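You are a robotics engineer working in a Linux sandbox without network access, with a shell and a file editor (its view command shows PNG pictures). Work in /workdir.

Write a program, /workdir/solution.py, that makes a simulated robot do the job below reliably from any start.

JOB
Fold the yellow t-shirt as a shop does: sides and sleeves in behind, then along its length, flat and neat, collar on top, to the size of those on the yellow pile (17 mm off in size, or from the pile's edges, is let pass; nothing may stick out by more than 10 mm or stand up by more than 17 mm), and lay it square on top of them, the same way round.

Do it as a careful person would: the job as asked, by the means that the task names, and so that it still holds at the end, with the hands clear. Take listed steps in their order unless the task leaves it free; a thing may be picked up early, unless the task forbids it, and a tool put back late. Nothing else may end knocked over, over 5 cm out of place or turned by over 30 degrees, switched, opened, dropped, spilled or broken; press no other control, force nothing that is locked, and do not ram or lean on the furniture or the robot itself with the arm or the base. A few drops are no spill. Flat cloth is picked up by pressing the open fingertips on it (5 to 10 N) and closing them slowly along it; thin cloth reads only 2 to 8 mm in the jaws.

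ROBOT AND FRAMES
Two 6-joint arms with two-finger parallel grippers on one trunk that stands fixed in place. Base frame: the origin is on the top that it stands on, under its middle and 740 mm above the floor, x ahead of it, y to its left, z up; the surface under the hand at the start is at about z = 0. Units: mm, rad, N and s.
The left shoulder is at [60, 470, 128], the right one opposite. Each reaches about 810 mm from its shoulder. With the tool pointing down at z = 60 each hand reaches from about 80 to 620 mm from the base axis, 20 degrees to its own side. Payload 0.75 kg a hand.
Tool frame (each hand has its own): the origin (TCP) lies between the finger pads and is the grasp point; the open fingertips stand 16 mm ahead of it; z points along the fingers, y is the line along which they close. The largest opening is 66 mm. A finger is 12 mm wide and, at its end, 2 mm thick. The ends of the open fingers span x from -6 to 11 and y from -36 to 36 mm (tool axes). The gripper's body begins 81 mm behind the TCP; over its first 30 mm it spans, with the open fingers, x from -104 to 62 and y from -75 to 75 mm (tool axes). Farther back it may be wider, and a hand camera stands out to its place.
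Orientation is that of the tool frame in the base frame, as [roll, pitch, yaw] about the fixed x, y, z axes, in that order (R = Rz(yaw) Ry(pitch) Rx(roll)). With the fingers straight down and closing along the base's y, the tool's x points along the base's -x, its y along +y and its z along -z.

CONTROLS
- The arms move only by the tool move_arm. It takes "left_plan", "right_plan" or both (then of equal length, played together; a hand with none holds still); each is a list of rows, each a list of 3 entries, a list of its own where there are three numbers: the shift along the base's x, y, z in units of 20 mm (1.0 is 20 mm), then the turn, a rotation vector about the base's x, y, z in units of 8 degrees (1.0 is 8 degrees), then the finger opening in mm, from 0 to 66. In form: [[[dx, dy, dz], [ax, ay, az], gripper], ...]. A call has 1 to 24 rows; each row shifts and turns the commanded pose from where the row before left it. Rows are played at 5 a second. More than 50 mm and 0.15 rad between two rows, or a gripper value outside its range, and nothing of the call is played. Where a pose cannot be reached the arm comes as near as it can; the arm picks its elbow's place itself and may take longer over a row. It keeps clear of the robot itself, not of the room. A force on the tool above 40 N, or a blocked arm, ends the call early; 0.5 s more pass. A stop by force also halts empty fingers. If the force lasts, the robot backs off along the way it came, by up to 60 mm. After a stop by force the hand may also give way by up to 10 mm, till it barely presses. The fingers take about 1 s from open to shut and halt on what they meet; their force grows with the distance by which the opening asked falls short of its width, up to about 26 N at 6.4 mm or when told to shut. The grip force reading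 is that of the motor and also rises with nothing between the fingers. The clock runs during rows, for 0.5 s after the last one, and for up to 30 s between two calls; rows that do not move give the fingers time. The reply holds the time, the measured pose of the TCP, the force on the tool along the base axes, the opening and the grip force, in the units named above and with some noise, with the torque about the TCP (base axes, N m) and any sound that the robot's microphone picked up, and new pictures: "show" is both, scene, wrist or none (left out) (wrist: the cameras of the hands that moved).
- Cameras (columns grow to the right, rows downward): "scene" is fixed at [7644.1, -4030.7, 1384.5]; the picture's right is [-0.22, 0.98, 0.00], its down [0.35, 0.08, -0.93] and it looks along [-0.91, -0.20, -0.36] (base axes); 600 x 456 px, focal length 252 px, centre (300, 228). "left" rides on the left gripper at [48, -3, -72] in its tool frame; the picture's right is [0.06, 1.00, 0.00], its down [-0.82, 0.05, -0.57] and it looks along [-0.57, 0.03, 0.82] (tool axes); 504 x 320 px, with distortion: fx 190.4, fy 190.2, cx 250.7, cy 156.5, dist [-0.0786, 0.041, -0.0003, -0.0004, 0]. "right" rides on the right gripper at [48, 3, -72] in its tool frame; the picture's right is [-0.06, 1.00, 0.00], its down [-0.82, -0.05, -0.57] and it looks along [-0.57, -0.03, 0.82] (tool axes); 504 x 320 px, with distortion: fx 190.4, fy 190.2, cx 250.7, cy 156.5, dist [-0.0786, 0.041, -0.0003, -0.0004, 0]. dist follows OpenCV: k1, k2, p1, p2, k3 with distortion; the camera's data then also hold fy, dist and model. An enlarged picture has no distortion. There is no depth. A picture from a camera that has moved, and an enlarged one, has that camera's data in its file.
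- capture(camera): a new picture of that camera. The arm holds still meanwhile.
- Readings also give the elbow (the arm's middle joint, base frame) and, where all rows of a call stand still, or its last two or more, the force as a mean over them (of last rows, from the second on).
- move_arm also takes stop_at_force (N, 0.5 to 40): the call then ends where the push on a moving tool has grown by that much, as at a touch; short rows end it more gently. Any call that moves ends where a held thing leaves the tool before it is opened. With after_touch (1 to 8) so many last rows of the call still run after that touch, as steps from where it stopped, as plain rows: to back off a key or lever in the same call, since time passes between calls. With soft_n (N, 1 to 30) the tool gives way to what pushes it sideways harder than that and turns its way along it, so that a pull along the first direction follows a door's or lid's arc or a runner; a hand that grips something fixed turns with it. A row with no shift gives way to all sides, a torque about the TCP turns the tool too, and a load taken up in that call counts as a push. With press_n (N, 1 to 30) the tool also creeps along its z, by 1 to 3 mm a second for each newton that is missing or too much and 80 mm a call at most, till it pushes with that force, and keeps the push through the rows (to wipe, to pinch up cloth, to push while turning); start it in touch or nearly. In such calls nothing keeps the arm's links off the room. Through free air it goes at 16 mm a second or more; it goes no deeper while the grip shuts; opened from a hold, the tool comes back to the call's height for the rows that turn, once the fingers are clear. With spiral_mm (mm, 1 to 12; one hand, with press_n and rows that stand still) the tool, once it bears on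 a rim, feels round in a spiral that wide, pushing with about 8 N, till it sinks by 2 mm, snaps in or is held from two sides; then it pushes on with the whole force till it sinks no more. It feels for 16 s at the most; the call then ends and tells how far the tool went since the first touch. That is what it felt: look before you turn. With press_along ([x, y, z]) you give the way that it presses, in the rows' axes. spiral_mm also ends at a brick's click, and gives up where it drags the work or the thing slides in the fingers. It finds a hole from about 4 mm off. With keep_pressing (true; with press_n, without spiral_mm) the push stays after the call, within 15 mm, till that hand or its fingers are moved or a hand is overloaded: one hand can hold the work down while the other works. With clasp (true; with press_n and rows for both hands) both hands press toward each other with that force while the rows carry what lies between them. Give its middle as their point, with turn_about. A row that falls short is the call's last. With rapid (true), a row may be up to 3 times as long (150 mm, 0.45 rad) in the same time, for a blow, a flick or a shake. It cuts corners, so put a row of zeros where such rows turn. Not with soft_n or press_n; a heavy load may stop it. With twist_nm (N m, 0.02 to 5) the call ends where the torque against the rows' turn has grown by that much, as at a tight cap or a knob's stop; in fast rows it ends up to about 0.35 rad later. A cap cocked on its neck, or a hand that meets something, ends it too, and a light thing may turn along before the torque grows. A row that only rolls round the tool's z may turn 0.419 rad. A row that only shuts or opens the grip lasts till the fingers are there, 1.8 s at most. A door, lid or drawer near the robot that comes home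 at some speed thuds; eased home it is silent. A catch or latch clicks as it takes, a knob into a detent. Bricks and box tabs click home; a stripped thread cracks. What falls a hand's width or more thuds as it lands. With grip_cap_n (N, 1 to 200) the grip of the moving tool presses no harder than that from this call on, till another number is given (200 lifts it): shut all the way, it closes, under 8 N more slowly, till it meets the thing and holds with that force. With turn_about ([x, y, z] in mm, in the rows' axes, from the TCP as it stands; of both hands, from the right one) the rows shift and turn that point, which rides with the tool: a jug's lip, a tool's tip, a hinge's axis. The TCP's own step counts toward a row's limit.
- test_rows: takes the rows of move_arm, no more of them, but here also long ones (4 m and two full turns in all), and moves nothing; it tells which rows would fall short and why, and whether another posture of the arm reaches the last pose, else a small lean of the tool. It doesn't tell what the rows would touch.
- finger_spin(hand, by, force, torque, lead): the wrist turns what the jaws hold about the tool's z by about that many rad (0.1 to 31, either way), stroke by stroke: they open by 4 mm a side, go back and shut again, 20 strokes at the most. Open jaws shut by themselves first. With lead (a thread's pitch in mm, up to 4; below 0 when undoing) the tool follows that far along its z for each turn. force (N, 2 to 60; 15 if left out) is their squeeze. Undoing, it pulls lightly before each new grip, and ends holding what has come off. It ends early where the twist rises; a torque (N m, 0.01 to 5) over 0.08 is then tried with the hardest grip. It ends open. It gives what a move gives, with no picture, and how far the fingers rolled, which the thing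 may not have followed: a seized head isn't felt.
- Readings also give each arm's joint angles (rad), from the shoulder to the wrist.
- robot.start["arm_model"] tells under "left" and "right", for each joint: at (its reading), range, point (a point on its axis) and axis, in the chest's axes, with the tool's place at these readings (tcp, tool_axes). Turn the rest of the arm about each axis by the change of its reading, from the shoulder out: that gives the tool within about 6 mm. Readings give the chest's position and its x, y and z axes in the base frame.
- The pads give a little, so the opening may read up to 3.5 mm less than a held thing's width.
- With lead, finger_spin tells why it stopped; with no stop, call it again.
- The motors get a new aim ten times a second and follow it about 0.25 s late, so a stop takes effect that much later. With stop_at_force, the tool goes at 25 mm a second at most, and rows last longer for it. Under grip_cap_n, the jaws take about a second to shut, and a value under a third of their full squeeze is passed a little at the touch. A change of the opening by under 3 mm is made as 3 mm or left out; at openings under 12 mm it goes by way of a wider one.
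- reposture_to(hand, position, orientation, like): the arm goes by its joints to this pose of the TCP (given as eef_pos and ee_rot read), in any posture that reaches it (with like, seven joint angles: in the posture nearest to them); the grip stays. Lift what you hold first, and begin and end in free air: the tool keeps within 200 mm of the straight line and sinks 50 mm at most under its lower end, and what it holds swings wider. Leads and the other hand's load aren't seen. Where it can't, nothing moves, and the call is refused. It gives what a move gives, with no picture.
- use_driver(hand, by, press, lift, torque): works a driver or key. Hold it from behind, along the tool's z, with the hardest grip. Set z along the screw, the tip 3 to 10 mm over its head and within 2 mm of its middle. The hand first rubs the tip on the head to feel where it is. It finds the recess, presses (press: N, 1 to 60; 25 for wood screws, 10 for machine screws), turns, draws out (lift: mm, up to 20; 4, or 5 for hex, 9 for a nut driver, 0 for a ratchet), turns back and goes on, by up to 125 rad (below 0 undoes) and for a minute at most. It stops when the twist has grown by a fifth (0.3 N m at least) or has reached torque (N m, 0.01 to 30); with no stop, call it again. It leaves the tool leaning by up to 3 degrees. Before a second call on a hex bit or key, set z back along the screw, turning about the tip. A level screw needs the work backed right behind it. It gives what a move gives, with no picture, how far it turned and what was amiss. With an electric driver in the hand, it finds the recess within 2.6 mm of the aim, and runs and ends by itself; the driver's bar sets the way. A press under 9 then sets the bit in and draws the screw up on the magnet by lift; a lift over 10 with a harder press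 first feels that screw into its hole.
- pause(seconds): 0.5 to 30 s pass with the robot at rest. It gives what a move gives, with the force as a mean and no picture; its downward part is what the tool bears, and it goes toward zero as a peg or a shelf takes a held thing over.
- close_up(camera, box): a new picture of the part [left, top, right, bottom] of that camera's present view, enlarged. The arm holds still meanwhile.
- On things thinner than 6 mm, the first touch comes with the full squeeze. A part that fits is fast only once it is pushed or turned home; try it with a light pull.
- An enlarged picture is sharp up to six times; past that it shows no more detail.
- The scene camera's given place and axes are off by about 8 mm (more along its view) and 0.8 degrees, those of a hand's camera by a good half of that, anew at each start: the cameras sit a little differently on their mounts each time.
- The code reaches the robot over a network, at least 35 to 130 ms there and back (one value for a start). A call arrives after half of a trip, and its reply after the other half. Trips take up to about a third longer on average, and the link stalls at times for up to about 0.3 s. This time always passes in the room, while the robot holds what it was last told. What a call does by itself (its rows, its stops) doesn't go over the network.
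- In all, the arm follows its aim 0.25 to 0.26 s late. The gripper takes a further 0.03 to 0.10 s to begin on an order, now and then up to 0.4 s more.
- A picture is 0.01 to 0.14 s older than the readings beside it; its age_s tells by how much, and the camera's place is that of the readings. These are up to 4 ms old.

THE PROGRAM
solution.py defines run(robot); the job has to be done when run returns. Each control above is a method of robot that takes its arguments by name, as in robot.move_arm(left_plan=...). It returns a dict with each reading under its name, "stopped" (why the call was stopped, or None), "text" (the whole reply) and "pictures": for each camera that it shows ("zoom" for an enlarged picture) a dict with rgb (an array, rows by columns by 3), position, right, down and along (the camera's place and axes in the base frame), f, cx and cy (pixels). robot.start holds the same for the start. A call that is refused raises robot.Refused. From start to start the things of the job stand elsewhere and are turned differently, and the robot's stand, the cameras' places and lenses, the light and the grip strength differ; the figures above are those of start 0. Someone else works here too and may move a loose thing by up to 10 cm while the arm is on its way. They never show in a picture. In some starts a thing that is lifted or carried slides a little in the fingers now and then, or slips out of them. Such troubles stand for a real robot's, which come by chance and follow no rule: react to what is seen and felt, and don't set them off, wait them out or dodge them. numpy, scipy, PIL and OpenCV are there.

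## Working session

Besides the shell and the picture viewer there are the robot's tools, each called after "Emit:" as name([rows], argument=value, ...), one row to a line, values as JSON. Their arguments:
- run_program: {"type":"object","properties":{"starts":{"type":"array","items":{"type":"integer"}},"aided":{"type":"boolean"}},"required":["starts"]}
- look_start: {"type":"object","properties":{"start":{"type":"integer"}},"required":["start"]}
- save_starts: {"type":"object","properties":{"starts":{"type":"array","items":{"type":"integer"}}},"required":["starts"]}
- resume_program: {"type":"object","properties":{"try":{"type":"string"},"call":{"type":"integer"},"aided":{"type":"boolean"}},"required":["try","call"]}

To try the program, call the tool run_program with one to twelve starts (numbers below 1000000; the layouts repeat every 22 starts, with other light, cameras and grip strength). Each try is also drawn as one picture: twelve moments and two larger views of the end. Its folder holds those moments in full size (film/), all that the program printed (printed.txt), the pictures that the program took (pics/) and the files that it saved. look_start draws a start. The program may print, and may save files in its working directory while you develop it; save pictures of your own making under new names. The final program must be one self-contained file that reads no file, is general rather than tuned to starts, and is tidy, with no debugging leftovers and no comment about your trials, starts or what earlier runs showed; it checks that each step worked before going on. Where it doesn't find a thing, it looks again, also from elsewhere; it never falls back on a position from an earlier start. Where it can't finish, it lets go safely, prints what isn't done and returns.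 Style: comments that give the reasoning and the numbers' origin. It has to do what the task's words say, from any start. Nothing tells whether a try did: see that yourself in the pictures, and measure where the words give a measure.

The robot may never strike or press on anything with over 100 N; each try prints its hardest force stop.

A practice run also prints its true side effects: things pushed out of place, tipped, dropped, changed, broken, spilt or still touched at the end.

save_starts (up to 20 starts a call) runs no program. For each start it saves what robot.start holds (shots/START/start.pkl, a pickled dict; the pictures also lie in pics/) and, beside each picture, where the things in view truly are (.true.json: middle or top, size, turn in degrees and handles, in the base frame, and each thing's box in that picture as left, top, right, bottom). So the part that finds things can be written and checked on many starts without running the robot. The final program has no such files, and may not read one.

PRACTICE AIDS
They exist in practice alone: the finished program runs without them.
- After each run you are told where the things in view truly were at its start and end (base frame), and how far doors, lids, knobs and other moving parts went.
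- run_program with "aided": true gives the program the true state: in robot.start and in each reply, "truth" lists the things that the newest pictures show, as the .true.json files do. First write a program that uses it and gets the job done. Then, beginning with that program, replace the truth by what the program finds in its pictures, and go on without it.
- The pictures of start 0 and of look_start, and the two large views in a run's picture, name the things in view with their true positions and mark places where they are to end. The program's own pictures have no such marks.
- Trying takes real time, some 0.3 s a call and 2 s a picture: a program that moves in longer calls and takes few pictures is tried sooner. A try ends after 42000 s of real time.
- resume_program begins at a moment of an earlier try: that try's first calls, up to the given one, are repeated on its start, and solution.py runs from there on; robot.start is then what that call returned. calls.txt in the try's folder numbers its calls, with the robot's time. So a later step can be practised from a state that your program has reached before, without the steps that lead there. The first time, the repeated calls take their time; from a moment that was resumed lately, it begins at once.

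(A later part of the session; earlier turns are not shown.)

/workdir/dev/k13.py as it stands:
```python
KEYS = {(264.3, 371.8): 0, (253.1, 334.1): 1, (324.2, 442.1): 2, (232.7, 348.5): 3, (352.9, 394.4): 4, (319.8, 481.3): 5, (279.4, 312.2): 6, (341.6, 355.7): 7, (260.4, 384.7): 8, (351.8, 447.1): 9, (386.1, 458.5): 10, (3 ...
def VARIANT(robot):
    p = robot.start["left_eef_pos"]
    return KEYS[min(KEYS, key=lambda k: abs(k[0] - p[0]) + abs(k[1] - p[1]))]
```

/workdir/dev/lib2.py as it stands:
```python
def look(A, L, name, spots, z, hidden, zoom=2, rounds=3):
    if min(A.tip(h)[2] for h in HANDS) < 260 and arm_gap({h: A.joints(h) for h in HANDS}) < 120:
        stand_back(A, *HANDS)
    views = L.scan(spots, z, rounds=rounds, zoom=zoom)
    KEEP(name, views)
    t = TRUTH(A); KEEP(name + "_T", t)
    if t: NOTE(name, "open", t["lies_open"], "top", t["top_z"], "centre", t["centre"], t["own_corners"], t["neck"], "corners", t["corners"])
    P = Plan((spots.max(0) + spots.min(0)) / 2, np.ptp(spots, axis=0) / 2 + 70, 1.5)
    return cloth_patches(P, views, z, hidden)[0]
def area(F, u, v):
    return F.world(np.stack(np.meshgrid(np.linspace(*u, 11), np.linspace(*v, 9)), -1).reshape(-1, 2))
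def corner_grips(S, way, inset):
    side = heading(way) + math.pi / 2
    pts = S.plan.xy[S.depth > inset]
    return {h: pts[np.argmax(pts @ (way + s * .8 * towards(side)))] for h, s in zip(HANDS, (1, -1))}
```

```bash
cd /workdir/dev; ls -la; wc -l p*.py lib2.py e10.py k13.py; cat build.sh; cat p0_dev.py; cat p1_core.py
```

```text
total 316
drwxr-xr-x 3 agent agent  4096 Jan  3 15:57 .
drwxr-xr-x 7 agent agent  4096 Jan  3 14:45 ..
-rwxr-xr-x 1 agent agent   138 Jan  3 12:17 build.sh
-rw-r--r-- 1 agent agent  1267 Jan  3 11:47 e1.py
-rw-r--r-- 1 agent agent  7343 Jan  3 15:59 e10.py
-rw-r--r-- 1 agent agent  1377 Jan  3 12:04 e2.py
-rw-r--r-- 1 agent agent  1031 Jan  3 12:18 e3.py
-rw-r--r-- 1 agent agent  4069 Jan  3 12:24 e4.py
-rw-r--r-- 1 agent agent  1846 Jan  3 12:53 e5.py
-rw-r--r-- 1 agent agent  1275 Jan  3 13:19 e6.py
-rw-r--r-- 1 agent agent  1840 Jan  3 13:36 e7.py
-rw-r--r-- 1 agent agent   984 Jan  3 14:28 e8.py
-rw-r--r-- 1 agent agent  5543 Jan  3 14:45 e9.py
-rw-r--r-- 1 agent agent  3783 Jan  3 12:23 fake.py
-rw-r--r-- 1 agent agent  1988 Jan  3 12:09 fitk.py
-rw-r--r-- 1 agent agent   351 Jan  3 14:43 fk.py
-rw-r--r-- 1 agent agent   372 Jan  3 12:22 k13.py
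-rw-r--r-- 1 agent agent   312 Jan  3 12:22 keys.py
-rw-r--r-- 1 agent agent  4805 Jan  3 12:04 lib0.py
-rw-r--r-- 1 agent agent  4277 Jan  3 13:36 lib1.py
-rw-r--r-- 1 agent agent   906 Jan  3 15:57 lib2.py
-rw-r--r-- 1 agent agent   732 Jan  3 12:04 mont.py
-rw-r--r-- 1 agent agent  2416 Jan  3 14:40 off.py
drwxr-xr-x 2 agent agent  4096 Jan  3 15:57 old
-rw-r--r-- 1 agent agent 21399 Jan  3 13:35 old_p1_core.txt
-rw-r--r-- 1 agent agent  2775 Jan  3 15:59 p0_dev.py
-rw-r--r-- 1 agent agent 29581 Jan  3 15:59 p1_core.py
-rw-r--r-- 1 agent agent  8075 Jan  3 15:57 p2_see.py
-rw-r--r-- 1 agent agent  4586 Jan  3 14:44 p3_shape.py
-rw-r--r-- 1 agent agent 10495 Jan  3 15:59 p4_hands.py
-rw-r--r-- 1 agent agent  7251 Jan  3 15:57 p5_fold.py
-rw-r--r-- 1 agent agent   927 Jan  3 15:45 piles.json
-rw-r--r-- 1 agent agent  5447 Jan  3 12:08 sfm.py
-rw-r--r-- 1 agent agent   597 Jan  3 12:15 t1.py
-rw-r--r-- 1 agent agent  1159 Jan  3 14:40 t10.py
-rw-r--r-- 1 agent agent  1301 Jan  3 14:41 t11.py
-rw-r--r-- 1 agent agent   690 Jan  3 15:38 t12.py
-rw-r--r-- 1 agent agent   336 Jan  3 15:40 t13.py
-rw-r--r-- 1 agent agent   680 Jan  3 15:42 t14.py
-rw-r--r-- 1 agent agent   882 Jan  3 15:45 t15.py
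-rw-r--r-- 1 agent agent   978 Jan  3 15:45 t16.py
-rw-r--r-- 1 agent agent   841 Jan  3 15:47 t17.py
-rw-r--r-- 1 agent agent  1770 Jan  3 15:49 t18.py
-rw-r--r-- 1 agent agent  1215 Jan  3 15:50 t19.py
-rw-r--r-- 1 agent agent   831 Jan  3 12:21 t2.py
-rw-r--r-- 1 agent agent   905 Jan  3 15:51 t20.py
-rw-r--r-- 1 agent agent   349 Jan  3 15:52 t21.py
-rw-r--r-- 1 agent agent   249 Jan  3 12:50 t3.py
-rw-r--r-- 1 agent agent   496 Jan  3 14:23 t4.py
-rw-r--r-- 1 agent agent  1520 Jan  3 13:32 t5.py
-rw-r--r-- 1 agent agent   378 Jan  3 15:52 t6.py
-rw-r--r-- 1 agent agent  1462 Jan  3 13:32 t7.py
-rw-r--r-- 1 agent agent   575 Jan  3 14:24 t8.py
-rw-r--r-- 1 agent agent   359 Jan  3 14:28 t9.py
-rw-r--r-- 1 agent agent  8621 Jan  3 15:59 x.py
   48 p0_dev.py
  587 p1_core.py
  157 p2_see.py
   92 p3_shape.py
  198 p4_hands.py
  138 p5_fold.py
   15 lib2.py
  105 e10.py
    4 k13.py
 1344 total
#!/bin/bash
cd /workdir/dev; cat p0_dev.py p[1-8]_*.py "$@" > ../solution.py; python3 -m py_compile ../solution.py; rm -rf ../__pycache__
import pickle, time
_LOG = []; _T0 = time.time(); _OUT = []
def NOTE(*a):
    import numpy as np
    with np.printoptions(suppress=True, linewidth=200, precision=2):
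        _OUT.append(" ".join(str(x) for x in a))
def TRACE(arms, control, arguments, reply):
    import numpy as np
    r = arms.reading
    _LOG.append((control, {k: v for k, v in arguments.items()}, {k: v for k, v in reply.items() if k != "pictures"}))
    if control in ("capture", "close_up"): return
    s = f"#{len(_LOG)} t={r['time_s']} wall={time.time()-_T0:.0f} " + ",".join(k for k in arguments if "plan" not in k)
    for h in ("left", "right"):
        if h + "_plan" in arguments:
            s += f" |{h[0]} n={len(arguments[h+'_plan'])} {arms.tip(h).round(1)} e={(arms.read_pose(h)[0]-forward(h,arms.goal[h])[0]).round(0)} w={r[h+'_width']} Fz={r[h+'_wrist_force'][2]}"
    if reply.get("stopped"): s += " STOPPED " + str(reply["stopped"])[:70]
    s += "".join(" SHORT " + str(v) for k, v in reply.items() if "out of reach" in k)
    NOTE(s)
_KEEP = {}
def KEEP(name, x): _KEEP[name] = x
def SHOW(name, rgb):
    import cv2, numpy as np
    cv2.imwrite(f"v_{name}.jpg", np.ascontiguousarray(np.clip(rgb, 0, 255).astype(np.uint8)[..., ::-1]), [1, 93])
def PACK(x):
    if isinstance(x, (list, tuple)): return [PACK(y) for y in x]
    if isinstance(x, dict): return {k: PACK(v) for k, v in x.items()}
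    if type(x).__name__ == "View": return {"__view__": {**x.__dict__, "unhidden": None}}
    return x
def DUMP():
    open("log.txt", "w").write("\n".join(_OUT) + "\n")
    pickle.dump((_LOG, PACK(_KEEP)), open("log.pkl", "wb"))
def TRUTH(arms, name="yellow t-shirt"):
    for c, a, r in _LOG[::-1]:
        t = [x for x in r.get("truth") or [] if x["name"] == name]
        if t: return max(t, key=lambda x: x["centre"][2])
def CHECK(arms, paths):
    import numpy as np
    n = len(next(iter(paths.values())))
    J = [{h: paths[h][i] if h in paths else arms.joints(h) for h in HANDS} for i in range(n)]
    g = min(arm_gap(j) for j in J); p = min(pole_gap(h, j[h]) for j in J for h in paths); t = max(arms.intrusion(h, j[h]) for j in J for h in paths)
    m = min(min((j[h] - Q_MIN).min(), (Q_MAX - j[h]).min()) for j in J for h in paths)
    if g < 15 or p < 8 or t > 5 or m < -.03: NOTE(f"TIGHT arms {g:.0f} pole {p:.0f} intrusion {t:.0f} joints {m:.2f}")
def PEEK(arms, hands, what):
    _KEEP.setdefault("peek", []).extend([what, len(_LOG), arms.view(h, (126, 90, 378, 250))] for h in hands)
def FAKE(arms, frame, u0, u1, v):
    if hasattr(arms.robot, "tex"):
        P = Plan((300, 0), np.array([500, 500]), 2.); m = np.full(P.shape + (3,), 200.); l = frame.local(P.xy)
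        m[(l[..., 0] > u0) & (l[..., 0] < u1) & (np.abs(l[..., 1]) < v)] = (230, 190, 70); arms.robot.tex = (P, m)
import itertools
import math

import cv2
import numpy as np
from scipy import ndimage, optimize
from scipy.spatial.transform import Rotation

# ---------------------------------------------------------------------------
# Kinematics.  Lengths and joint ranges are those of robot.start["arm_model"]:
# an upper arm of 300 mm with a 60 mm crank, a forearm of 300 mm and 200 mm
# from the spherical wrist to the TCP.
# ---------------------------------------------------------------------------
HANDS = ("left", "right")
SHOULDER = {"left": np.array([60., 470., 128.]), "right": np.array([60., -470., 128.])}
UPPER, CRANK, FORE, HAND = 300., 60., 300., 200.
# The joint ranges less a margin; the elbow is also kept from stretching out
# and the wrist from its straight, singular place.
Q_MIN = np.array([-2.98, -1.75, 0.50, -2.9, 0.22, -2.95])
Q_MAX = np.array([2.98, 1.16, 3.00, 2.9, 2.12, 2.95])
WRIST_REACH = 590.   # from the shoulder, with the elbow still bent by 25 degrees
TIP = 16.        # the fingertips stand this far ahead of the TCP
OPEN = 66.
# The outline of the gripper's body where it begins, in the tool's axes.
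SHELL = np.array([(x, y, -81.) for x in (-104, -20, 62) for y in (-75, 0, 75)])
DRAWN_IN = np.array([-0.55, 1.45, 0., 2.0, 0.])    # all joints but the waist: hand near, high and pointing down
UP = np.array([0., 0., 1.])
rad = math.radians


class Trouble(Exception):
    """A step could not be done; the message tells which."""


def rot_y(a):
    c, s = math.cos(a), math.sin(a)
    return np.array([[c, 0, s], [0, 1, 0], [-s, 0, c]])


def rot_z(a):
    c, s = math.cos(a), math.sin(a)
    return np.array([[c, -s, 0], [s, c, 0], [0, 0, 1]])


def rot(vector):
    return cv2.Rodrigues(np.asarray(vector, float))[0]


def rot_vector(matrix):
    return Rotation.from_matrix(matrix).as_rotvec()


def unit(v):
    v = np.asarray(v, float)
    return v / (np.linalg.norm(v) + 1e-12)


def wrap(a):
    return (a + math.pi) % (2 * math.pi) - math.pi


def heading(v):
    return math.atan2(v[1], v[0])


def towards(a):
    return np.array([math.cos(a), math.sin(a)])


def at(xy, z):
    return np.array([xy[0], xy[1], z], float)


def bearing(hand, p):
    """The direction from a hand's shoulder to a point."""
    return heading(np.asarray(p)[:2] - SHOULDER[hand][:2])


def tool(yaw, lean=(0., 0.)):
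    """Fingers down and closing across `yaw`; then their tips are swung the way of `lean`, by its length."""
    return rot([lean[1], -lean[0], 0.]) @ rot_z(yaw) @ np.diag([-1., 1., -1.])


def make_spot(xy, z, yaw, lean=(0., 0.)):
    """A spot is a place for the fingertips together with the tool's yaw and lean."""
    return np.array([xy[0], xy[1], z, yaw, lean[0], lean[1]], float)


def shifted(spot, xy=(0., 0.), z=0.):
    return spot + [xy[0], xy[1], z, 0, 0, 0]


def forward(hand, q):
    """TCP, tool axes, elbow and wrist at the six joint angles q."""
    r = rot_z(q[0]) @ rot_y(q[1])
    elbow = SHOULDER[hand] + r @ [CRANK, 0, UPPER]
    r = r @ rot_y(q[2])
    wrist = elbow + FORE * r[:, 2]
    r = r @ rot_z(q[3]) @ rot_y(q[4]) @ rot_z(q[5])
    return wrist + HAND * r[:, 2], r, elbow, wrist


def inverse(hand, p, r):
    """The elbow-up joint angles for a pose; out of reach, the elbow comes out straight."""
    w = np.asarray(p, float) - HAND * r[:, 2] - SHOULDER[hand]
    upper, crank = math.hypot(UPPER, CRANK), math.atan2(CRANK, UPPER)
    c = min(1., max(-1., (w @ w - upper ** 2 - FORE ** 2) / (2 * upper * FORE)))
    bend = math.acos(c)
    q0 = heading(w)
    q1 = math.atan2(math.hypot(w[0], w[1]), w[2]) - math.atan2(FORE * math.sin(bend), upper + FORE * c) - crank
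    m = (rot_z(q0) @ rot_y(q1 + bend + crank)).T @ r
    return np.array([q0, q1, bend + crank, math.atan2(m[1, 2], m[0, 2]),
                     math.acos(min(1., max(-1., m[2, 2]))), math.atan2(m[2, 1], -m[2, 0])])


def reachable(hand, p, r):
    q = inverse(hand, p, r)
    return bool(np.all(q > Q_MIN) and np.all(q < Q_MAX))


def posture(hand, spot):
    """Joint angles for a spot.  Where the reach asks for it, the fingers lean farther from the shoulder."""
    tip, lean, away = spot[:3], spot[4:], towards(bearing(hand, spot))
    for _ in range(25):
        r = tool(spot[3], lean)
        q = inverse(hand, tip - TIP * r[:, 2], r)
        stretch = np.linalg.norm(tip - (HAND + TIP) * r[:, 2] - SHOULDER[hand])
        lack = max((stretch - WRIST_REACH) / (HAND + TIP), q[4] - Q_MAX[4] + 0.01)
        if lack < 0.002 or lean @ away > rad(100):
            break
        lean = lean + 1.2 * lack * away
    return q


def angle_between(r0, r1):
    return math.acos(max(-1., min(1., (np.trace(r1 @ r0.T) - 1) / 2)))


def lag(q):
    """How far each joint trails its command, and how far it sags under it.

    Measured on slow moves: the friction band is some tenths of a degree, and at the shoulder
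    both it and the sag grow with the arm's overhang.
    """
    upper, fore = math.sin(q[1] + math.atan2(CRANK, UPPER)), math.sin(q[1] + q[2])
    load = upper + 0.6 * fore + 0.13 * math.sin(q[1] + q[2] + q[4])
    return (np.radians([0.2, 0.45 + 0.5 * abs(load), 0.52, 0.2, 0.27, 0.2]),
            np.radians([0, 1.1 * load - 0.64, 0.33, 0, 0, 0]))


def give(hand, q):
    """How far the fingertips stay behind a downward command for each newton (mm), from the joints' stiffness."""
    p, _, elbow, wrist = forward(hand, q)
    return sum(np.sum((p[:2] - joint[:2]) ** 2) / stiffness
               for joint, stiffness in ((SHOULDER[hand], 450e3), (elbow, 450e3), (wrist, 100e3)))


def body(hand, q):
    """The arm as balls (x, y, z, radius): links of about 40 mm, and the gripper's wide body."""
    p, r, elbow, wrist = forward(hand, q)
    balls = [(*(elbow + (wrist - elbow) * t), 42) for t in (0, .25, .5, .75, 1)]
    return np.array(balls + [(*(p + r @ c), size) for c, size in (
        ((0, 0, -150), 55), ((0, 40, -100), 45), ((0, -40, -100), 45), ((-70, 0, -105), 42),
        ((45, 0, -85), 28), ((0, 0, -50), 38), ((0, 0, -5), 25))])


def pole_gap(hand, q):
    """Room between the arm and the robot's pole, which stands on the origin and is 45 mm in radius."""
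    balls = body(hand, q)
    return (np.hypot(balls[:, 0], balls[:, 1]) - balls[:, 3]).min() - 45


def arm_gap(joints):
    """Room between the two arms."""
    a, b = (body(hand, joints[hand]) for hand in HANDS)
    return (np.linalg.norm(a[:, None, :3] - b[:, :3], axis=2) - a[:, 3:] - b[:, 3]).min()


def other(hand):
    return HANDS[hand == "left"]


# ---------------------------------------------------------------------------
# The two arms.  Poses given to and got from this class are true ones: the
# joint offsets found by calibrate() are taken into account both ways.
# ---------------------------------------------------------------------------
class Arms:
    def __init__(self, robot):
        self.robot = robot
        self.reading = robot.start
        self.offset = {h: np.zeros(6) for h in HANDS}     # true minus read joint angles
        self.mount = {h: np.zeros(6) for h in HANDS}      # the camera's turn and shift on its mount
        self.aim = {h: self.read_pose(h) for h in HANDS}  # the commanded pose, as it is read
        self.goal = {h: self.read_joints(h) for h in HANDS}   # where the joints are meant to be, as read
        self.way = {h: np.zeros(6) for h in HANDS}        # the side of its friction band that each joint is on
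        self.grip = {h: OPEN for h in HANDS}
        self.skyline = lambda points: np.zeros(len(points))   # heights to keep above, once the table is known
        self.spot = {}                                    # the last spot that each hand was sent to
        self.gain = {h: np.ones(3, np.float32) for h in HANDS}    # takes out each camera's colour cast

    def read_pose(self, hand):
        return (np.array(self.reading[hand + "_eef_pos"], float),
                Rotation.from_euler("xyz", self.reading[hand + "_ee_rot"]).as_matrix())

    def read_joints(self, hand):
        """Joint angles from the tool's pose, which is read finer than they are."""
        q = inverse(hand, *self.read_pose(hand))
        if q[2] < Q_MIN[2] - 0.1:     # near the stretch the pose tells little about the elbow
            q = np.delete(self.reading[hand + "_joint angles"], 2)
            q = q * ([-1, 1, 1, -1, 1, -1] if hand == "left" else 1)
        return q

    def joints(self, hand):
        return self.goal[hand] + self.offset[hand]

    def tip(self, hand):
        """Where the fingertips are measured to be."""
        p, r = forward(hand, self.read_joints(hand) + self.offset[hand])[:2]
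        return p + TIP * r[:, 2]

    def width(self, hand):
        return self.reading[hand + "_width"]

    def call(self, control, **arguments):
        reply = getattr(self.robot, control)(**arguments)
        if "left_eef_pos" in reply:
            self.reading = reply
        TRACE(self, control, arguments, reply)  # DEV
        return reply

    def rows(self, hand, path, openings):
        """The rows for true joint angles, each led by the friction that the joints will meet."""
< truncated lines 350-439 >
.../ 3 + dice.normal(0, 0.3, 6), Q_MIN, Q_MAX)
                    for h in HANDS}

        routes = itertools.chain(
            [[goals]], [[{h: goals[h]}, goals] for h in goals], [[{h: drawn[h]}, goals] for h in HANDS],
            [[drawn, goals], [drawn, turned, goals]], ([detour(here), goals] for _ in range(150)))
        for route in routes:
            stands = list(itertools.accumulate(route, lambda a, b: {**a, **b}, initial=here))
            if all(self.clear(leg, stand) for leg, stand in zip(route, stands)):
                for leg in route[:-1]:
                    self.swing(leg)
                return self.swing(goals, **options)
        NOTE("NO CLEAR ROUTE", here, goals)  # DEV
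        raise Trouble("the arms have no clear way")

    def view(self, hand, box=None):
        if box is None:
            return View(self, hand, self.call("capture", camera=hand)["pictures"][hand])
        return View(self, hand, self.call("close_up", camera=hand, box=[int(b) for b in box])["pictures"]["zoom"])


class Move:
    """Straight ways for the fingertips of one or both hands, strung together and then played at once."""

    def __init__(self, arms, hands):
        self.arms = arms
        self.paths, self.grips = {h: [] for h in hands}, {h: [] for h in hands}

    def to(self, spots=None, step=36., grip=None, rows=1):
        """Adds rows of at most `step` mm, over which the opening changes evenly to `grip`."""
        starts, ends = {h: self.arms.spot[h] for h in self.paths}, {}
        for hand, start in starts.items():
            end = ends[hand] = np.array((spots or {}).get(hand, start))
            end[3] = start[3] + wrap(end[3] - start[3])
            turn = angle_between(*(forward(hand, posture(hand, s))[1] for s in (start, end)))
            rows = max(rows, math.ceil(np.linalg.norm(end[:3] - start[:3]) / step), math.ceil(turn / step * 300))
        for hand, start in starts.items():
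            opening = (self.grips[hand] or [self.arms.grip[hand]])[-1]
            self.paths[hand] += [posture(hand, s) for s in np.linspace(start, ends[hand], rows + 1)[1:]]
            wanted = grip[hand] if isinstance(grip, dict) else opening if grip is None else grip
            self.grips[hand] += list(np.linspace(opening, wanted, rows + 1)[1:])
            self.arms.spot[hand] = ends[hand]
        return self

    def play(self, **options):
        arms = self.arms
        CHECK(arms, self.paths)  # DEV
        if arms.play(self.paths, self.grips, **options):
            return True
        for hand in self.paths:
            # Stopped on the way: go on from where the hand is.
            r = forward(hand, arms.joints(hand))[1]
            lean = unit(r[:2, 2]) * math.acos(max(-1., min(1., -r[2, 2])))
            tip = arms.tip(hand)
            arms.spot[hand] = make_spot(tip, tip[2], heading((tool(0, lean).T @ r)[:2, 0] * [1, -1]), lean)
        return False


class View:
    """A hand camera's picture, with the joint angles that it was taken at."""

    def __init__(self, arms, hand, picture):
        self.hand, self.rgb = hand, np.asarray(picture["rgb"])
        self.offset, self.mount = arms.offset[hand], arms.mount[hand]    # shared: calibrate() fills them in
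        self.joints = arms.read_joints(hand)
        self.fellow = arms.joints(other(hand))
        self.gain, self.unhidden = arms.gain[hand], None
        self.k = np.array([[picture["f"], 0, picture["cx"] - .5],
                           [0, picture.get("fy", picture["f"]), picture["cy"] - .5], [0, 0, 1]])
        self.dist = np.array(picture.get("dist", np.zeros(5)), float)
        p, r = arms.read_pose(hand)
        axes = Rotation.from_matrix(np.array([picture[a] for a in ("right", "down", "along")]).T).as_matrix()
        self.seat = r.T @ (np.array(picture["position"]) - p), r.T @ axes

    def camera(self, errors=None):
        """The camera's true place and axes."""
        offset, mount = (self.offset, self.mount) if errors is None else (errors[:6], errors[6:])
        p, r = forward(self.hand, self.joints + offset)[:2]
        return p + r @ (self.seat[0] + 1000 * mount[3:]), r @ rot(mount[:3]) @ self.seat[1]

    def rays(self, pixels):
        """Unit rays in the camera's axes."""
        n = cv2.undistortPointsIter(np.asarray(pixels, float).reshape(-1, 1, 2), self.k, self.dist,
                                    None, None, (3, 20, 1e-6))[:, 0]
        n = np.c_[n, np.ones(len(n))]
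        return n / np.linalg.norm(n, axis=1, keepdims=True)

    def project(self, points):
        """Pixels of points in the base frame; those behind the camera land outside the picture."""
        c, r = self.camera()
        v = (np.asarray(points, np.float32) - c.astype(np.float32)) @ r.astype(np.float32)
        n = v[..., :2] / np.maximum(v[..., 2:], 1e-3)
        r2 = np.minimum((n * n).sum(-1, keepdims=True), 9)
        n = n * (1 + self.dist[0] * r2 + self.dist[1] * r2 * r2)
        return np.clip(n * np.diag(self.k)[:2] + self.k[:2, 2], -99, 999).astype(np.float32)

    def free(self):
        """The pixels that the hand's own open fingers don't hide."""
        columns, rows = np.meshgrid(np.arange(0, self.rgb.shape[1], 4) + 1.5, np.arange(0, self.rgb.shape[0], 4) + 1.5)
        d = self.rays(np.c_[columns.ravel(), rows.ravel()]) @ (rot(self.mount[:3]) @ self.seat[1]).T
        eye = self.seat[0] + 1000 * self.mount[3:]
        # Each finger is a wedge: where a ray crosses the planes |y| = const of the finger,
        # it must pass ahead of the tip or beside the finger's flank, which widens backwards.
        hidden = np.zeros(len(d), bool)
        for y in (28, 33, 38, 46, 56, 68):
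            t = (np.sign(d[:, 1]) * y - eye[1]) / np.where(np.abs(d[:, 1]) < 1e-6, 1e-6, d[:, 1])
            x, z = eye[0] + t * d[:, 0], eye[2] + t * d[:, 2]
            back = TIP - z
            hidden |= (back > max(-8, 2.2 * (y - 42))) & (x < 14 + 0.16 * back)
        hidden = cv2.resize(hidden.reshape(rows.shape).astype(np.uint8), None, fx=4, fy=4, interpolation=cv2.INTER_NEAREST)
        return hidden[:self.rgb.shape[0], :self.rgb.shape[1]] == 0

    def blot(self, mask, points):
        """Clears the part of a mask that a convex body covers."""
        c, r = self.camera()
        v = (points - c) @ r
        ahead = v[:, 2] > 0.35 * np.linalg.norm(v, axis=1)
        if ahead.sum() > 2:
            v = v[ahead, :2] / v[ahead, 2:]
            r2 = (v * v).sum(1, keepdims=True)
            pixels = v * (1 + self.dist[0] * r2 + self.dist[1] * r2 * r2) * np.diag(self.k)[:2] + self.k[:2, 2]
            cv2.fillConvexPoly(mask, cv2.convexHull(pixels.round().astype(np.int32)), 0)

    def usable(self, bodies=()):
        """A weight for each pixel: 0 where the robot or one of the convex bodies is in the way, 1 well clear."""
        if self.unhidden is None:
            self.unhidden = self.free().astype(np.uint8)
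            ball = np.array([unit(d) for d in itertools.product((-1, 0, 1), repeat=3)])
            balls = [*body(other(self.hand), self.fellow), *((0, 0, z, 45) for z in range(20, 500, 40))]
            for *centre, radius in balls:
                self.blot(self.unhidden, centre + ball * (radius + 12))
        mask = self.unhidden.copy()
        for points in bodies:
            self.blot(mask, points)
        mask = cv2.copyMakeBorder(mask, 1, 1, 1, 1, cv2.BORDER_CONSTANT)
        return np.minimum(cv2.distanceTransform(mask, cv2.DIST_L2, 3)[1:-1, 1:-1] / 12, 1)


# ---------------------------------------------------------------------------
# Calibration.  The readings come from the motors, and each joint truly stands
# up to a few degrees from its reading.  These offsets and the cameras' seats
# are found by a bundle adjustment over pictures of the room.
# ---------------------------------------------------------------------------
def find_tracks(views):
    """Lists of (view, unit ray) for room features that several views show."""
    sift = cv2.SIFT_create(nfeatures=1500, contrastThreshold=0.01)
    rays, codes = [], []
    for view in views:
        grey = cv2.resize(cv2.cvtColor(view.rgb, cv2.COLOR_RGB2GRAY), None, fx=2, fy=2, interpolation=cv2.INTER_CUBIC)
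        points, code = sift.detectAndCompute(grey, cv2.resize(view.free().astype(np.uint8), None, fx=2, fy=2))
        if len(points) < 2:
            points, code = [cv2.KeyPoint(0, 0, 1)] * 2, np.ones((2, 128), np.float32)
        # Back to the small picture's pixels; SIFT's own doubling adds a quarter of a large one.
        rays.append(view.rays(np.array([p.pt for p in points]) / 2 - 0.375))
        codes.append(np.sqrt(code / (code.sum(1, keepdims=True) + 1e-6)))
    cameras = [view.camera() for view in views]
    parent = {}

    def root(key):
        while parent.setdefault(key, key) != key:
            key = parent[key]
        return key

    for i, (ci, ri) in enumerate(cameras):
        for j, (cj, rj) in enumerate(cameras[:i]):
            # The uncalibrated poses are good to some 8 degrees, which already rules out most pairings.
            gap = np.abs((rays[i] @ ri.T) @ np.cross(unit(ci - cj), rays[j] @ rj.T).T)
            cost = np.where(gap < 0.15, 2 - 2 * codes[i] @ codes[j].T, 2)
            best = cost.argmin(1)
            two = np.partition(cost, 1, axis=1)
            a = np.flatnonzero((two[:, 0] < 0.6 * two[:, 1]) & (two[:, 0] < 0.3))
            if len(a) < 12:
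                continue
            b = best[a]
            _, good = cv2.findEssentialMat(rays[i][a, :2] / rays[i][a, 2:], rays[j][b, :2] / rays[j][b, 2:],
                                           np.eye(3), cv2.RANSAC, 0.99, 0.004)
            if good is not None and good.sum() >= 10:
                for x, y in zip(a[good[:, 0] > 0], b[good[:, 0] > 0]):
                    parent[root((i, x))] = root((j, y))
    groups = {}
    for key in list(parent):
        groups.setdefault(root(key), []).append(key)
    return [[(i, rays[i][x]) for i, x in group] for group in groups.values()
            if len({i for i, _ in group}) == len(group) >= 3]


def calibrate(arms, views):
    """Sets the arms' offsets.  Returns how many sightings agree with them, for each hand."""
    tracks = find_tracks(views)
    if len(tracks) < 30:
        return dict.fromkeys(HANDS, 0)
    seen_by = np.array([i for t in tracks for i, _ in t])
    seen = np.array([ray for t in tracks for _, ray in t])
    point = np.repeat(np.arange(len(tracks)), [len(t) for t in tracks])
    side = np.array([HANDS.index(v.hand) for v in views])[seen_by]
    # A point is a direction from its first view and an inverse distance, so far walls do no harm.
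    first = [views[t[0][0]].camera() for t in tracks]
    anchor = np.array([c for c, _ in first])
    ahead = np.array([r @ t[0][1] for (_, r), t in zip(first, tracks)])
    across = np.cross(ahead, [.3, .2, .9])
    across /= np.linalg.norm(across, axis=1, keepdims=True)
    third = np.cross(ahead, across)

    def place(errors):
        cameras = [v.camera(errors[HANDS.index(v.hand)]) for v in views]
        return np.array([c for c, _ in cameras])[seen_by], np.array([r for _, r in cameras])[seen_by]

    def misses(cameras, points):
        d = (ahead + points[:, :1] * across + points[:, 1:2] * third)[point]
        d = np.einsum("nji,nj->ni", cameras[1], d + points[point, 2:] * (anchor[point] - cameras[0]) / 1000)
        return (d / np.linalg.norm(d, axis=1, keepdims=True) - seen) * views[0].k[0, 0]

    # Expected sizes (rad, m): joints near the hand are off the most; the mount by 0.5 degrees and 4 mm.
    spread = np.r_[np.radians([1.2, .4, .4, 2.5, 2.5, 2.5]), [rad(.4)] * 3, [.004] * 3]
    prior = np.tile((0.5 / spread) ** 2, 2)
    errors, points = np.zeros((2, 12)), np.tile([0, 0, .7], (len(tracks), 1))
    for sweep in range(26):
        cameras = place(errors)
        miss = misses(cameras, points)
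        size = np.linalg.norm(miss, axis=1)
        weight = 1 / (1 + (size / max(.4, 20 * .75 ** sweep)) ** 2)
        by_arm = np.zeros((len(miss), 3, 24))
        for k, e in enumerate(np.eye(12) * 1e-6):
            by_arm[np.arange(len(miss)), :, 12 * side + k] = (misses(place(errors + e), points) - miss) / 1e-6
        by_point = np.stack([(misses(cameras, points + e) - miss) / 1e-6 for e in np.eye(3) * 1e-6], 2)
        weighed = (by_point * weight[:, None, None]).transpose(0, 2, 1)
        starts = np.flatnonzero(np.diff(point, prepend=-1))
        own = np.linalg.inv(np.add.reduceat(weighed @ by_point, starts) + .3 * np.eye(3))
        mixed = np.add.reduceat(weighed @ by_arm, starts)
        pull = np.add.reduceat(weighed @ miss[:, :, None], starts)
        flat = by_arm.reshape(-1, 24)
        flat_weighed = flat * np.repeat(weight, 3)[:, None]
        normal = flat_weighed.T @ flat - mixed.reshape(-1, 24).T @ (own @ mixed).reshape(-1, 24) + np.diag(prior)
        slope = flat_weighed.T @ miss.ravel() - mixed.reshape(-1, 24).T @ (own @ pull).ravel() + prior * errors.ravel()
        change = -np.linalg.solve(normal, slope) * (sweep > 1)
        errors += change.reshape(2, 12)
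        points -= (own @ (pull + mixed @ change[:, None]))[:, :, 0]
        points[:, 2] = np.clip(points[:, 2], .02, 15)
    for k, hand in enumerate(HANDS):
        arms.offset[hand][:], arms.mount[hand][:] = errors[k, :6], errors[k, 6:]
    NOTE("cal", np.degrees(errors[:, :9]).round(2), (errors[:, 9:] * 1000).round(1), "sd", np.degrees(.3 * np.sqrt(np.diag(np.linalg.inv(normal)))).reshape(2, 12)[:, :6].round(2), "n", len(size), np.median(size))  # DEV
    return {hand: int(((size < 1) & (side == k)).sum()) for k, hand in enumerate(HANDS)}


# The survey, for the left hand (the right one's is its mirror image): TCP, heading and lean of the
# fingers, and the turn about them, in degrees.  In the first five the hand is near the middle, so both
# cameras get to see the same things from the same place, which ties the two waists together.
SURVEY = [((330, 60, 330), 0, 50, 0), ((340, 10, 300), -25, 35, 20), ((360, 40, 260), 25, 35, -15),
          ((320, 60, 250), 0, 15, 0), ((400, 60, 360), 0, 70, 0), ((370, 200, 340), -10, 55, 35),
          ((360, 340, 330), -20, 62, -30), ((300, 380, 400), -50, 45, 0), ((230, 330, 260), -70, 48, -35),
          ((250, 320, 230), -45, 25, 45), ((340, 330, 230), -5, 45, 0), ((350, 190, 300), -30, 45, -25)]


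def survey(arms):
    """Takes both hands through the survey, half a round apart, and calibrates from their pictures."""
    views = []
    for k in range(len(SURVEY)):
        goals = {}
        for hand, sign, shift in (("left", 1, 6), ("right", -1, 11)):
            p, yaw, lean, spin = SURVEY[(k + shift) % len(SURVEY)]
            goals[hand] = inverse(hand, np.multiply(p, [1, sign, 1]),
                                  tool(sign * rad(yaw), rad(lean) * towards(sign * rad(yaw))) @ rot_z(sign * rad(spin)))
        arms.swing(goals, rest=2)
        views += [arms.view(hand) for hand in HANDS]
    KEEP("survey", views)  # DEV
    return calibrate(arms, views)
```

```bash
cd /workdir/dev; cat p2_see.py p3_shape.py
```

```text
# ---------------------------------------------------------------------------
# Seeing the table.  Hand pictures are laid onto a level plane, which gives a
# plan view in millimetres.
# ---------------------------------------------------------------------------
class Plan:
    """A grid over part of the table: rows run along x, columns along y."""

    def __init__(self, centre, half, cell):
        self.cell = cell
        self.origin = np.asarray(centre[:2], float) - half
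        self.shape = tuple((2 * np.broadcast_to(half, 2) / cell).astype(int) + 1)
        self.xy = self.origin + cell * np.stack(np.mgrid[:self.shape[0], :self.shape[1]], -1)

    def read(self, image, points):
        """An image's values at points given in millimetres."""
        index = (np.asarray(points)[..., :2] - self.origin) / self.cell
        return ndimage.map_coordinates(image, np.moveaxis(index, -1, 0), order=1, mode="nearest")

    def depth(self, mask):
        """The distance from a mask's edge in millimetres, positive inside."""
        inner, outer = (cv2.distanceTransform(m.astype(np.uint8), cv2.DIST_L2, 5) for m in (mask, ~mask))
        return np.where(mask, inner - .5, .5 - outer) * self.cell

    def opened(self, mask, radius):
        """The mask without its parts that are too narrow for a disc."""
        return self.depth(self.depth(mask) > radius) > -radius

    def closed(self, mask, radius):
        return ~self.opened(~mask, radius)

    def lay(self, view, z, hidden=()):
        """A view's colours on the plane at height z, and how well each cell is seen."""
        points = np.dstack([self.xy, np.broadcast_to(z, self.shape)])
        pixels = view.project(points)
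        colour = cv2.remap(view.rgb, pixels, None, cv2.INTER_CUBIC).astype(np.float32) * view.gain
        ray = view.camera()[0] - points
        far = np.linalg.norm(ray, axis=2)
        sharp = np.minimum(view.k[0, 0] / far * self.cell, 1)
        return colour, cv2.remap(view.usable(hidden), pixels, None, cv2.INTER_LINEAR) * (ray[..., 2] / far) ** 2 * sharp

    def mosaic(self, views, z, hidden=()):
        total, weight = np.zeros(self.shape + (3,)), np.zeros(self.shape)
        for view in views:
            colour, w = self.lay(view, z, hidden)
            w = w.astype(float) ** 8      # nearly a choice of the best view, but without seams
            total += colour * w[..., None]
            weight += w
        return (total / np.maximum(weight, 1e-30)[..., None]).astype(np.float32), weight > 1e-14


def balance(view):
    """The gains that make the grey table top read 200 in each colour."""
    spots = np.stack(np.mgrid[-300:501:12, -420:421:12, 0:1], -1).reshape(-1, 3)
    u, v = view.project(spots).round().astype(int).T
    inside = (u >= 0) & (u < view.rgb.shape[1]) & (v >= 0) & (v < view.rgb.shape[0])
    u, v = u[inside], v[inside]
    colours = view.rgb[v, u][view.free()[v, u]].astype(float)
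    colours = colours[colours.min(1) > 0.68 * colours.max(1)]
    if len(colours) < 20:
        return np.full(3, 200 / np.percentile(view.rgb, 90), np.float32)
    bright = colours.sum(1)
    return (200 / np.median(colours[bright > 0.8 * np.percentile(bright, 85)], axis=0)).astype(np.float32)


def tint(colour):
    """How far a colour lacks blue (0 for grey), and its hue from 0 for red to 1 for pure yellow."""
    r, g, b = np.moveaxis(colour, -1, 0)
    return 1 - 2 * b / np.maximum(r + g, 1), (g - b) / np.maximum(r - b, 1)


def yellow(colour):
    """Shirt cloth has a strength of 0.45 to 0.7 at a hue of 0.75; bare wood about 0.35 at a hue of 0.6."""
    strength, hue = tint(colour)
    return (strength > 0.31 + 2.2 * np.maximum(0.74 - hue, 0)) & (hue < 1.05) & (colour[..., 0] > 25)


def lettered(colour):
    """The dull violet of the print's lettering."""
    r, g, b = np.moveaxis(colour, -1, 0)
    return (b > 1.04 * g) & (r > 1.02 * g) & (b > 0.85 * r) & (g > 40) & (g < 175)


class Lookouts:
    """Safe poses from which the hand cameras look down on the table."""

    def __init__(self, arms):
        self.arms, self.poses = arms, {}
        for hand, sign in zip(HANDS, (1, -1)):
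            found = []
            for height, out, swing, (yaw, lean) in itertools.product(
                    (260, 330, 410, 490), range(130, 620, 60), range(-165, 20, 12),
                    # With the hand turned round, the camera gets farthest out and still looks straight down.
                    [*itertools.product((-70, -35, 0, 35, 70), (-12, 0, 14)), (-140, -22), (140, -22)]):
                eye = at(SHOULDER[hand][:2] + out * towards(sign * rad(swing)), height)
                r = tool(sign * rad(swing + yaw), rad(lean) * towards(sign * rad(swing + yaw)))
                p = eye - r @ [48, 0, -72]      # where the camera rides on the hand
                if sign * p[1] > 20 and (height > 300 or out > 450) and reachable(hand, p, r):
                    q = inverse(hand, p, r)
                    if pole_gap(hand, q) > 40:
                        found.append((q, eye, r))
            self.poses[hand] = [np.array(x) for x in zip(*found)]

    def quality(self, hand, spots):
        """How well each pose shows each spot: best from straight above and near."""
        _, eye, r = self.poses[hand]
        ray = (spots[None] - eye[:, None]).astype(np.float32)
        v = ray @ r.astype(np.float32)
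        # Clear of the fingers and inside the picture: from 2 degrees short of the fingers' direction
        # to 23 beyond it, and 42 degrees to each side.
        inside = (-v[..., 0] > -0.035 * v[..., 2]) & (-v[..., 0] < 0.42 * v[..., 2]) & (np.abs(v[..., 1]) < 0.9 * v[..., 2])
        far = np.linalg.norm(ray, axis=2)
        return inside * (0.3 + 0.7 * (ray[..., 2] / far) ** 4) * np.minimum(480 / far, 1)

    def scan(self, spots, z=0., hands=HANDS, enough=0.8, rounds=4, zoom=2):
        """Pictures that together show all the spots, chosen one after another for what they add."""
        arms = self.arms
        spots = np.c_[np.asarray(spots)[:, :2], np.full(len(spots), z)]
        qualities = {h: np.minimum(self.quality(h, spots), enough) for h in hands}
        have, views = np.zeros(len(spots)), []
        for _ in range(rounds):
            goals = {}
            for hand in sorted(hands, key=lambda h: -np.maximum(qualities[h] - have, 0).mean(1).max()):
                joints = self.poses[hand][0]
                gain = np.maximum(qualities[hand] - have, 0).mean(1)
                worth = gain / (1 + 0.08 * np.abs(joints - arms.joints(hand)).max(1))
                safe = (k for k in np.argsort(-worth)[:400] if gain[k] > 0.006 and arms.intrusion(hand, joints[k], 40) == 0)
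                for k in itertools.islice(safe, 40):
                    if arms.clear({**goals, hand: joints[k]}):
                        goals[hand] = joints[k]
                        have = np.maximum(have, qualities[hand][k])
                        break
            if not goals:
                break
            arms.swing(goals, rest=1, grips=dict.fromkeys(goals, OPEN))
            for hand in goals:
                views += shoot(arms, hand, zoom)
        return views


def shoot(arms, hand, zoom=2):
    """A picture, and enlarged ones of those parts of its free half that show cloth."""
    view = arms.view(hand)
    view.gain = arms.gain[hand] = balance(view)
    views = [view]
    cloth = yellow(view.rgb * view.gain) & view.free()
    cloth[170:] = False
    cloth = cv2.morphologyEx(cloth.astype(np.uint8), cv2.MORPH_OPEN, np.ones((3, 3), np.uint8)) > 0
    height, width = np.array(cloth.shape) // max(zoom, 1)
    while zoom > 1 and cloth.sum() > 150 and len(views) < 7:
        rows, columns = np.nonzero(cloth)
        left = int(np.clip(columns.min() - 12, 0, cloth.shape[1] - width))
        top = int(np.clip(rows[columns < left + width].min() - 12, 0, cloth.shape[0] - height))
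        views.append(arms.view(hand, (left, top, left + width, top + height)))
        cloth[top:top + height - 12, left:left + width - (12 if left + width < cloth.shape[1] else 0)] = False
    return views


# ---------------------------------------------------------------------------
# The shirt's outline.  In the shirt's own frame u runs from the collar's two
# tips towards the hem and v across, from the middle line.
# ---------------------------------------------------------------------------
LENGTH, WIDTH = 430., 300.      # of the spread shirt's body, measured in plan views
# Half of the yoke's outline as (u, v): the back of the neck, the collar's tip and the sloping shoulder.
HALF_YOKE = np.array([(12.5, 0), (12.3, 8), (11.6, 16), (10.3, 24), (8.3, 32), (5.6, 40), (2.8, 47), (1.5, 52),
                      (5, 57), (9, 63), (13, 71), (17, 79), (21, 87), (26, 97), (31, 108)])
YOKE = np.vstack([HALF_YOKE, HALF_YOKE[1:] * [1, -1]])


class Frame:
    """A place and a heading on the table."""

    def __init__(self, origin, angle):
        self.origin, self.angle = np.asarray(origin, float), float(angle)
        self.axes = np.array([towards(angle), towards(angle + math.pi / 2)])

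    def world(self, uv):
        return self.origin + np.asarray(uv, float) @ self.axes

    def local(self, xy):
        return (np.asarray(xy)[..., :2] - self.origin) @ self.axes.T


class Shape:
    """A patch of cloth in a plan view."""

    def __init__(self, plan, colour, mask):
        self.plan, self.colour, self.mask = plan, colour, mask
        self.depth = cv2.GaussianBlur(plan.depth(mask), (0, 0), 0.8)
        self.points = plan.xy[mask]
        self.area = len(self.points) * plan.cell ** 2
        outline = max(cv2.findContours(mask.astype(np.uint8), cv2.RETR_EXTERNAL, cv2.CHAIN_APPROX_NONE)[0], key=len)
        self.outline = plan.origin + plan.cell * outline[:, 0, ::-1]
        self.centre = self.points.mean(0)

    def inside(self, points):
        return self.plan.read(self.depth, points)

    def inward(self, point, radius=30):
        """The direction in which the cloth lies, seen from a point of its edge."""
        return unit(self.points[np.linalg.norm(self.points - point, axis=1) < radius].mean(0) - point)

    def printed(self):
        """The points that show the print's blue lettering."""
        return self.plan.xy[self.mask & lettered(self.colour)]

    def fit_yoke(self, span=115, body=150):
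        """The frame that puts the yoke's outline on this one, and the mean miss in millimetres.

        The yoke is compared out to `span` on each side, and cloth has to follow it as far as `body`.
        """
        yoke = YOKE[np.abs(YOKE[:, 1]) < span]
        chest = np.mgrid[45:body + 1:35, -60:61:40].reshape(2, -1).T

        def misses(pose):
            frame = Frame(pose[:2], pose[2] / 100)
            return np.r_[self.inside(frame.world(yoke)), np.minimum(self.inside(frame.world(chest)), 0) / 2]

        def cost(pose):
            return np.minimum(np.abs(misses(pose)), 8).sum() / len(yoke)

        # Any point of the outline may be the back of the neck; the chord across it gives the heading.
        points = self.outline[::2]
        reach = int(22 / self.plan.cell)
        chords = np.roll(points, reach, 0) - np.roll(points, -reach, 0)
        angles = np.arctan2(chords[:, 0], -chords[:, 1])
        ahead = np.c_[np.cos(angles), np.sin(angles)]
        flip = self.inside(points + 25 * ahead) < self.inside(points - 25 * ahead)
        angles, ahead[flip] = angles + math.pi * flip, -ahead[flip]
        starts = sorted(np.c_[points - HALF_YOKE[0, 0] * ahead, 100 * angles], key=cost)[:6]
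        best = min((optimize.least_squares(misses, s, loss="cauchy", f_scale=1.5, diff_step=None, max_nfev=15,
                                           jac=lambda p: np.array([misses(p + e) - misses(p - e)
                                                                   for e in np.eye(3) / 2]).T).x
                    for s in starts), key=cost)
        return Frame(best[:2], wrap(best[2] / 100)), cost(best)


def cloth_patches(plan, views, z, hidden=()):
    """The patches of shirt cloth in a plan view at height z, the largest first."""
    colour, seen = plan.mosaic(views, z, hidden)
    colour = cv2.GaussianBlur(colour, (0, 0), 0.6)
    mask = plan.opened(yellow(colour) & seen, 3)
    # The print is not yellow: add its strokes, and fill what is enclosed.
    lettering = (plan.depth(mask) > -9) & seen & lettered(colour)
    mask = ndimage.binary_fill_holes(plan.closed(mask | lettering, 3))
    labels, count = ndimage.label(mask)
    sizes = np.bincount(labels.ravel(), minlength=count + 1)[1:] * plan.cell ** 2
    return [Shape(plan, colour, labels == k + 1) for k in np.argsort(-sizes) if sizes[k] > 8000]
```

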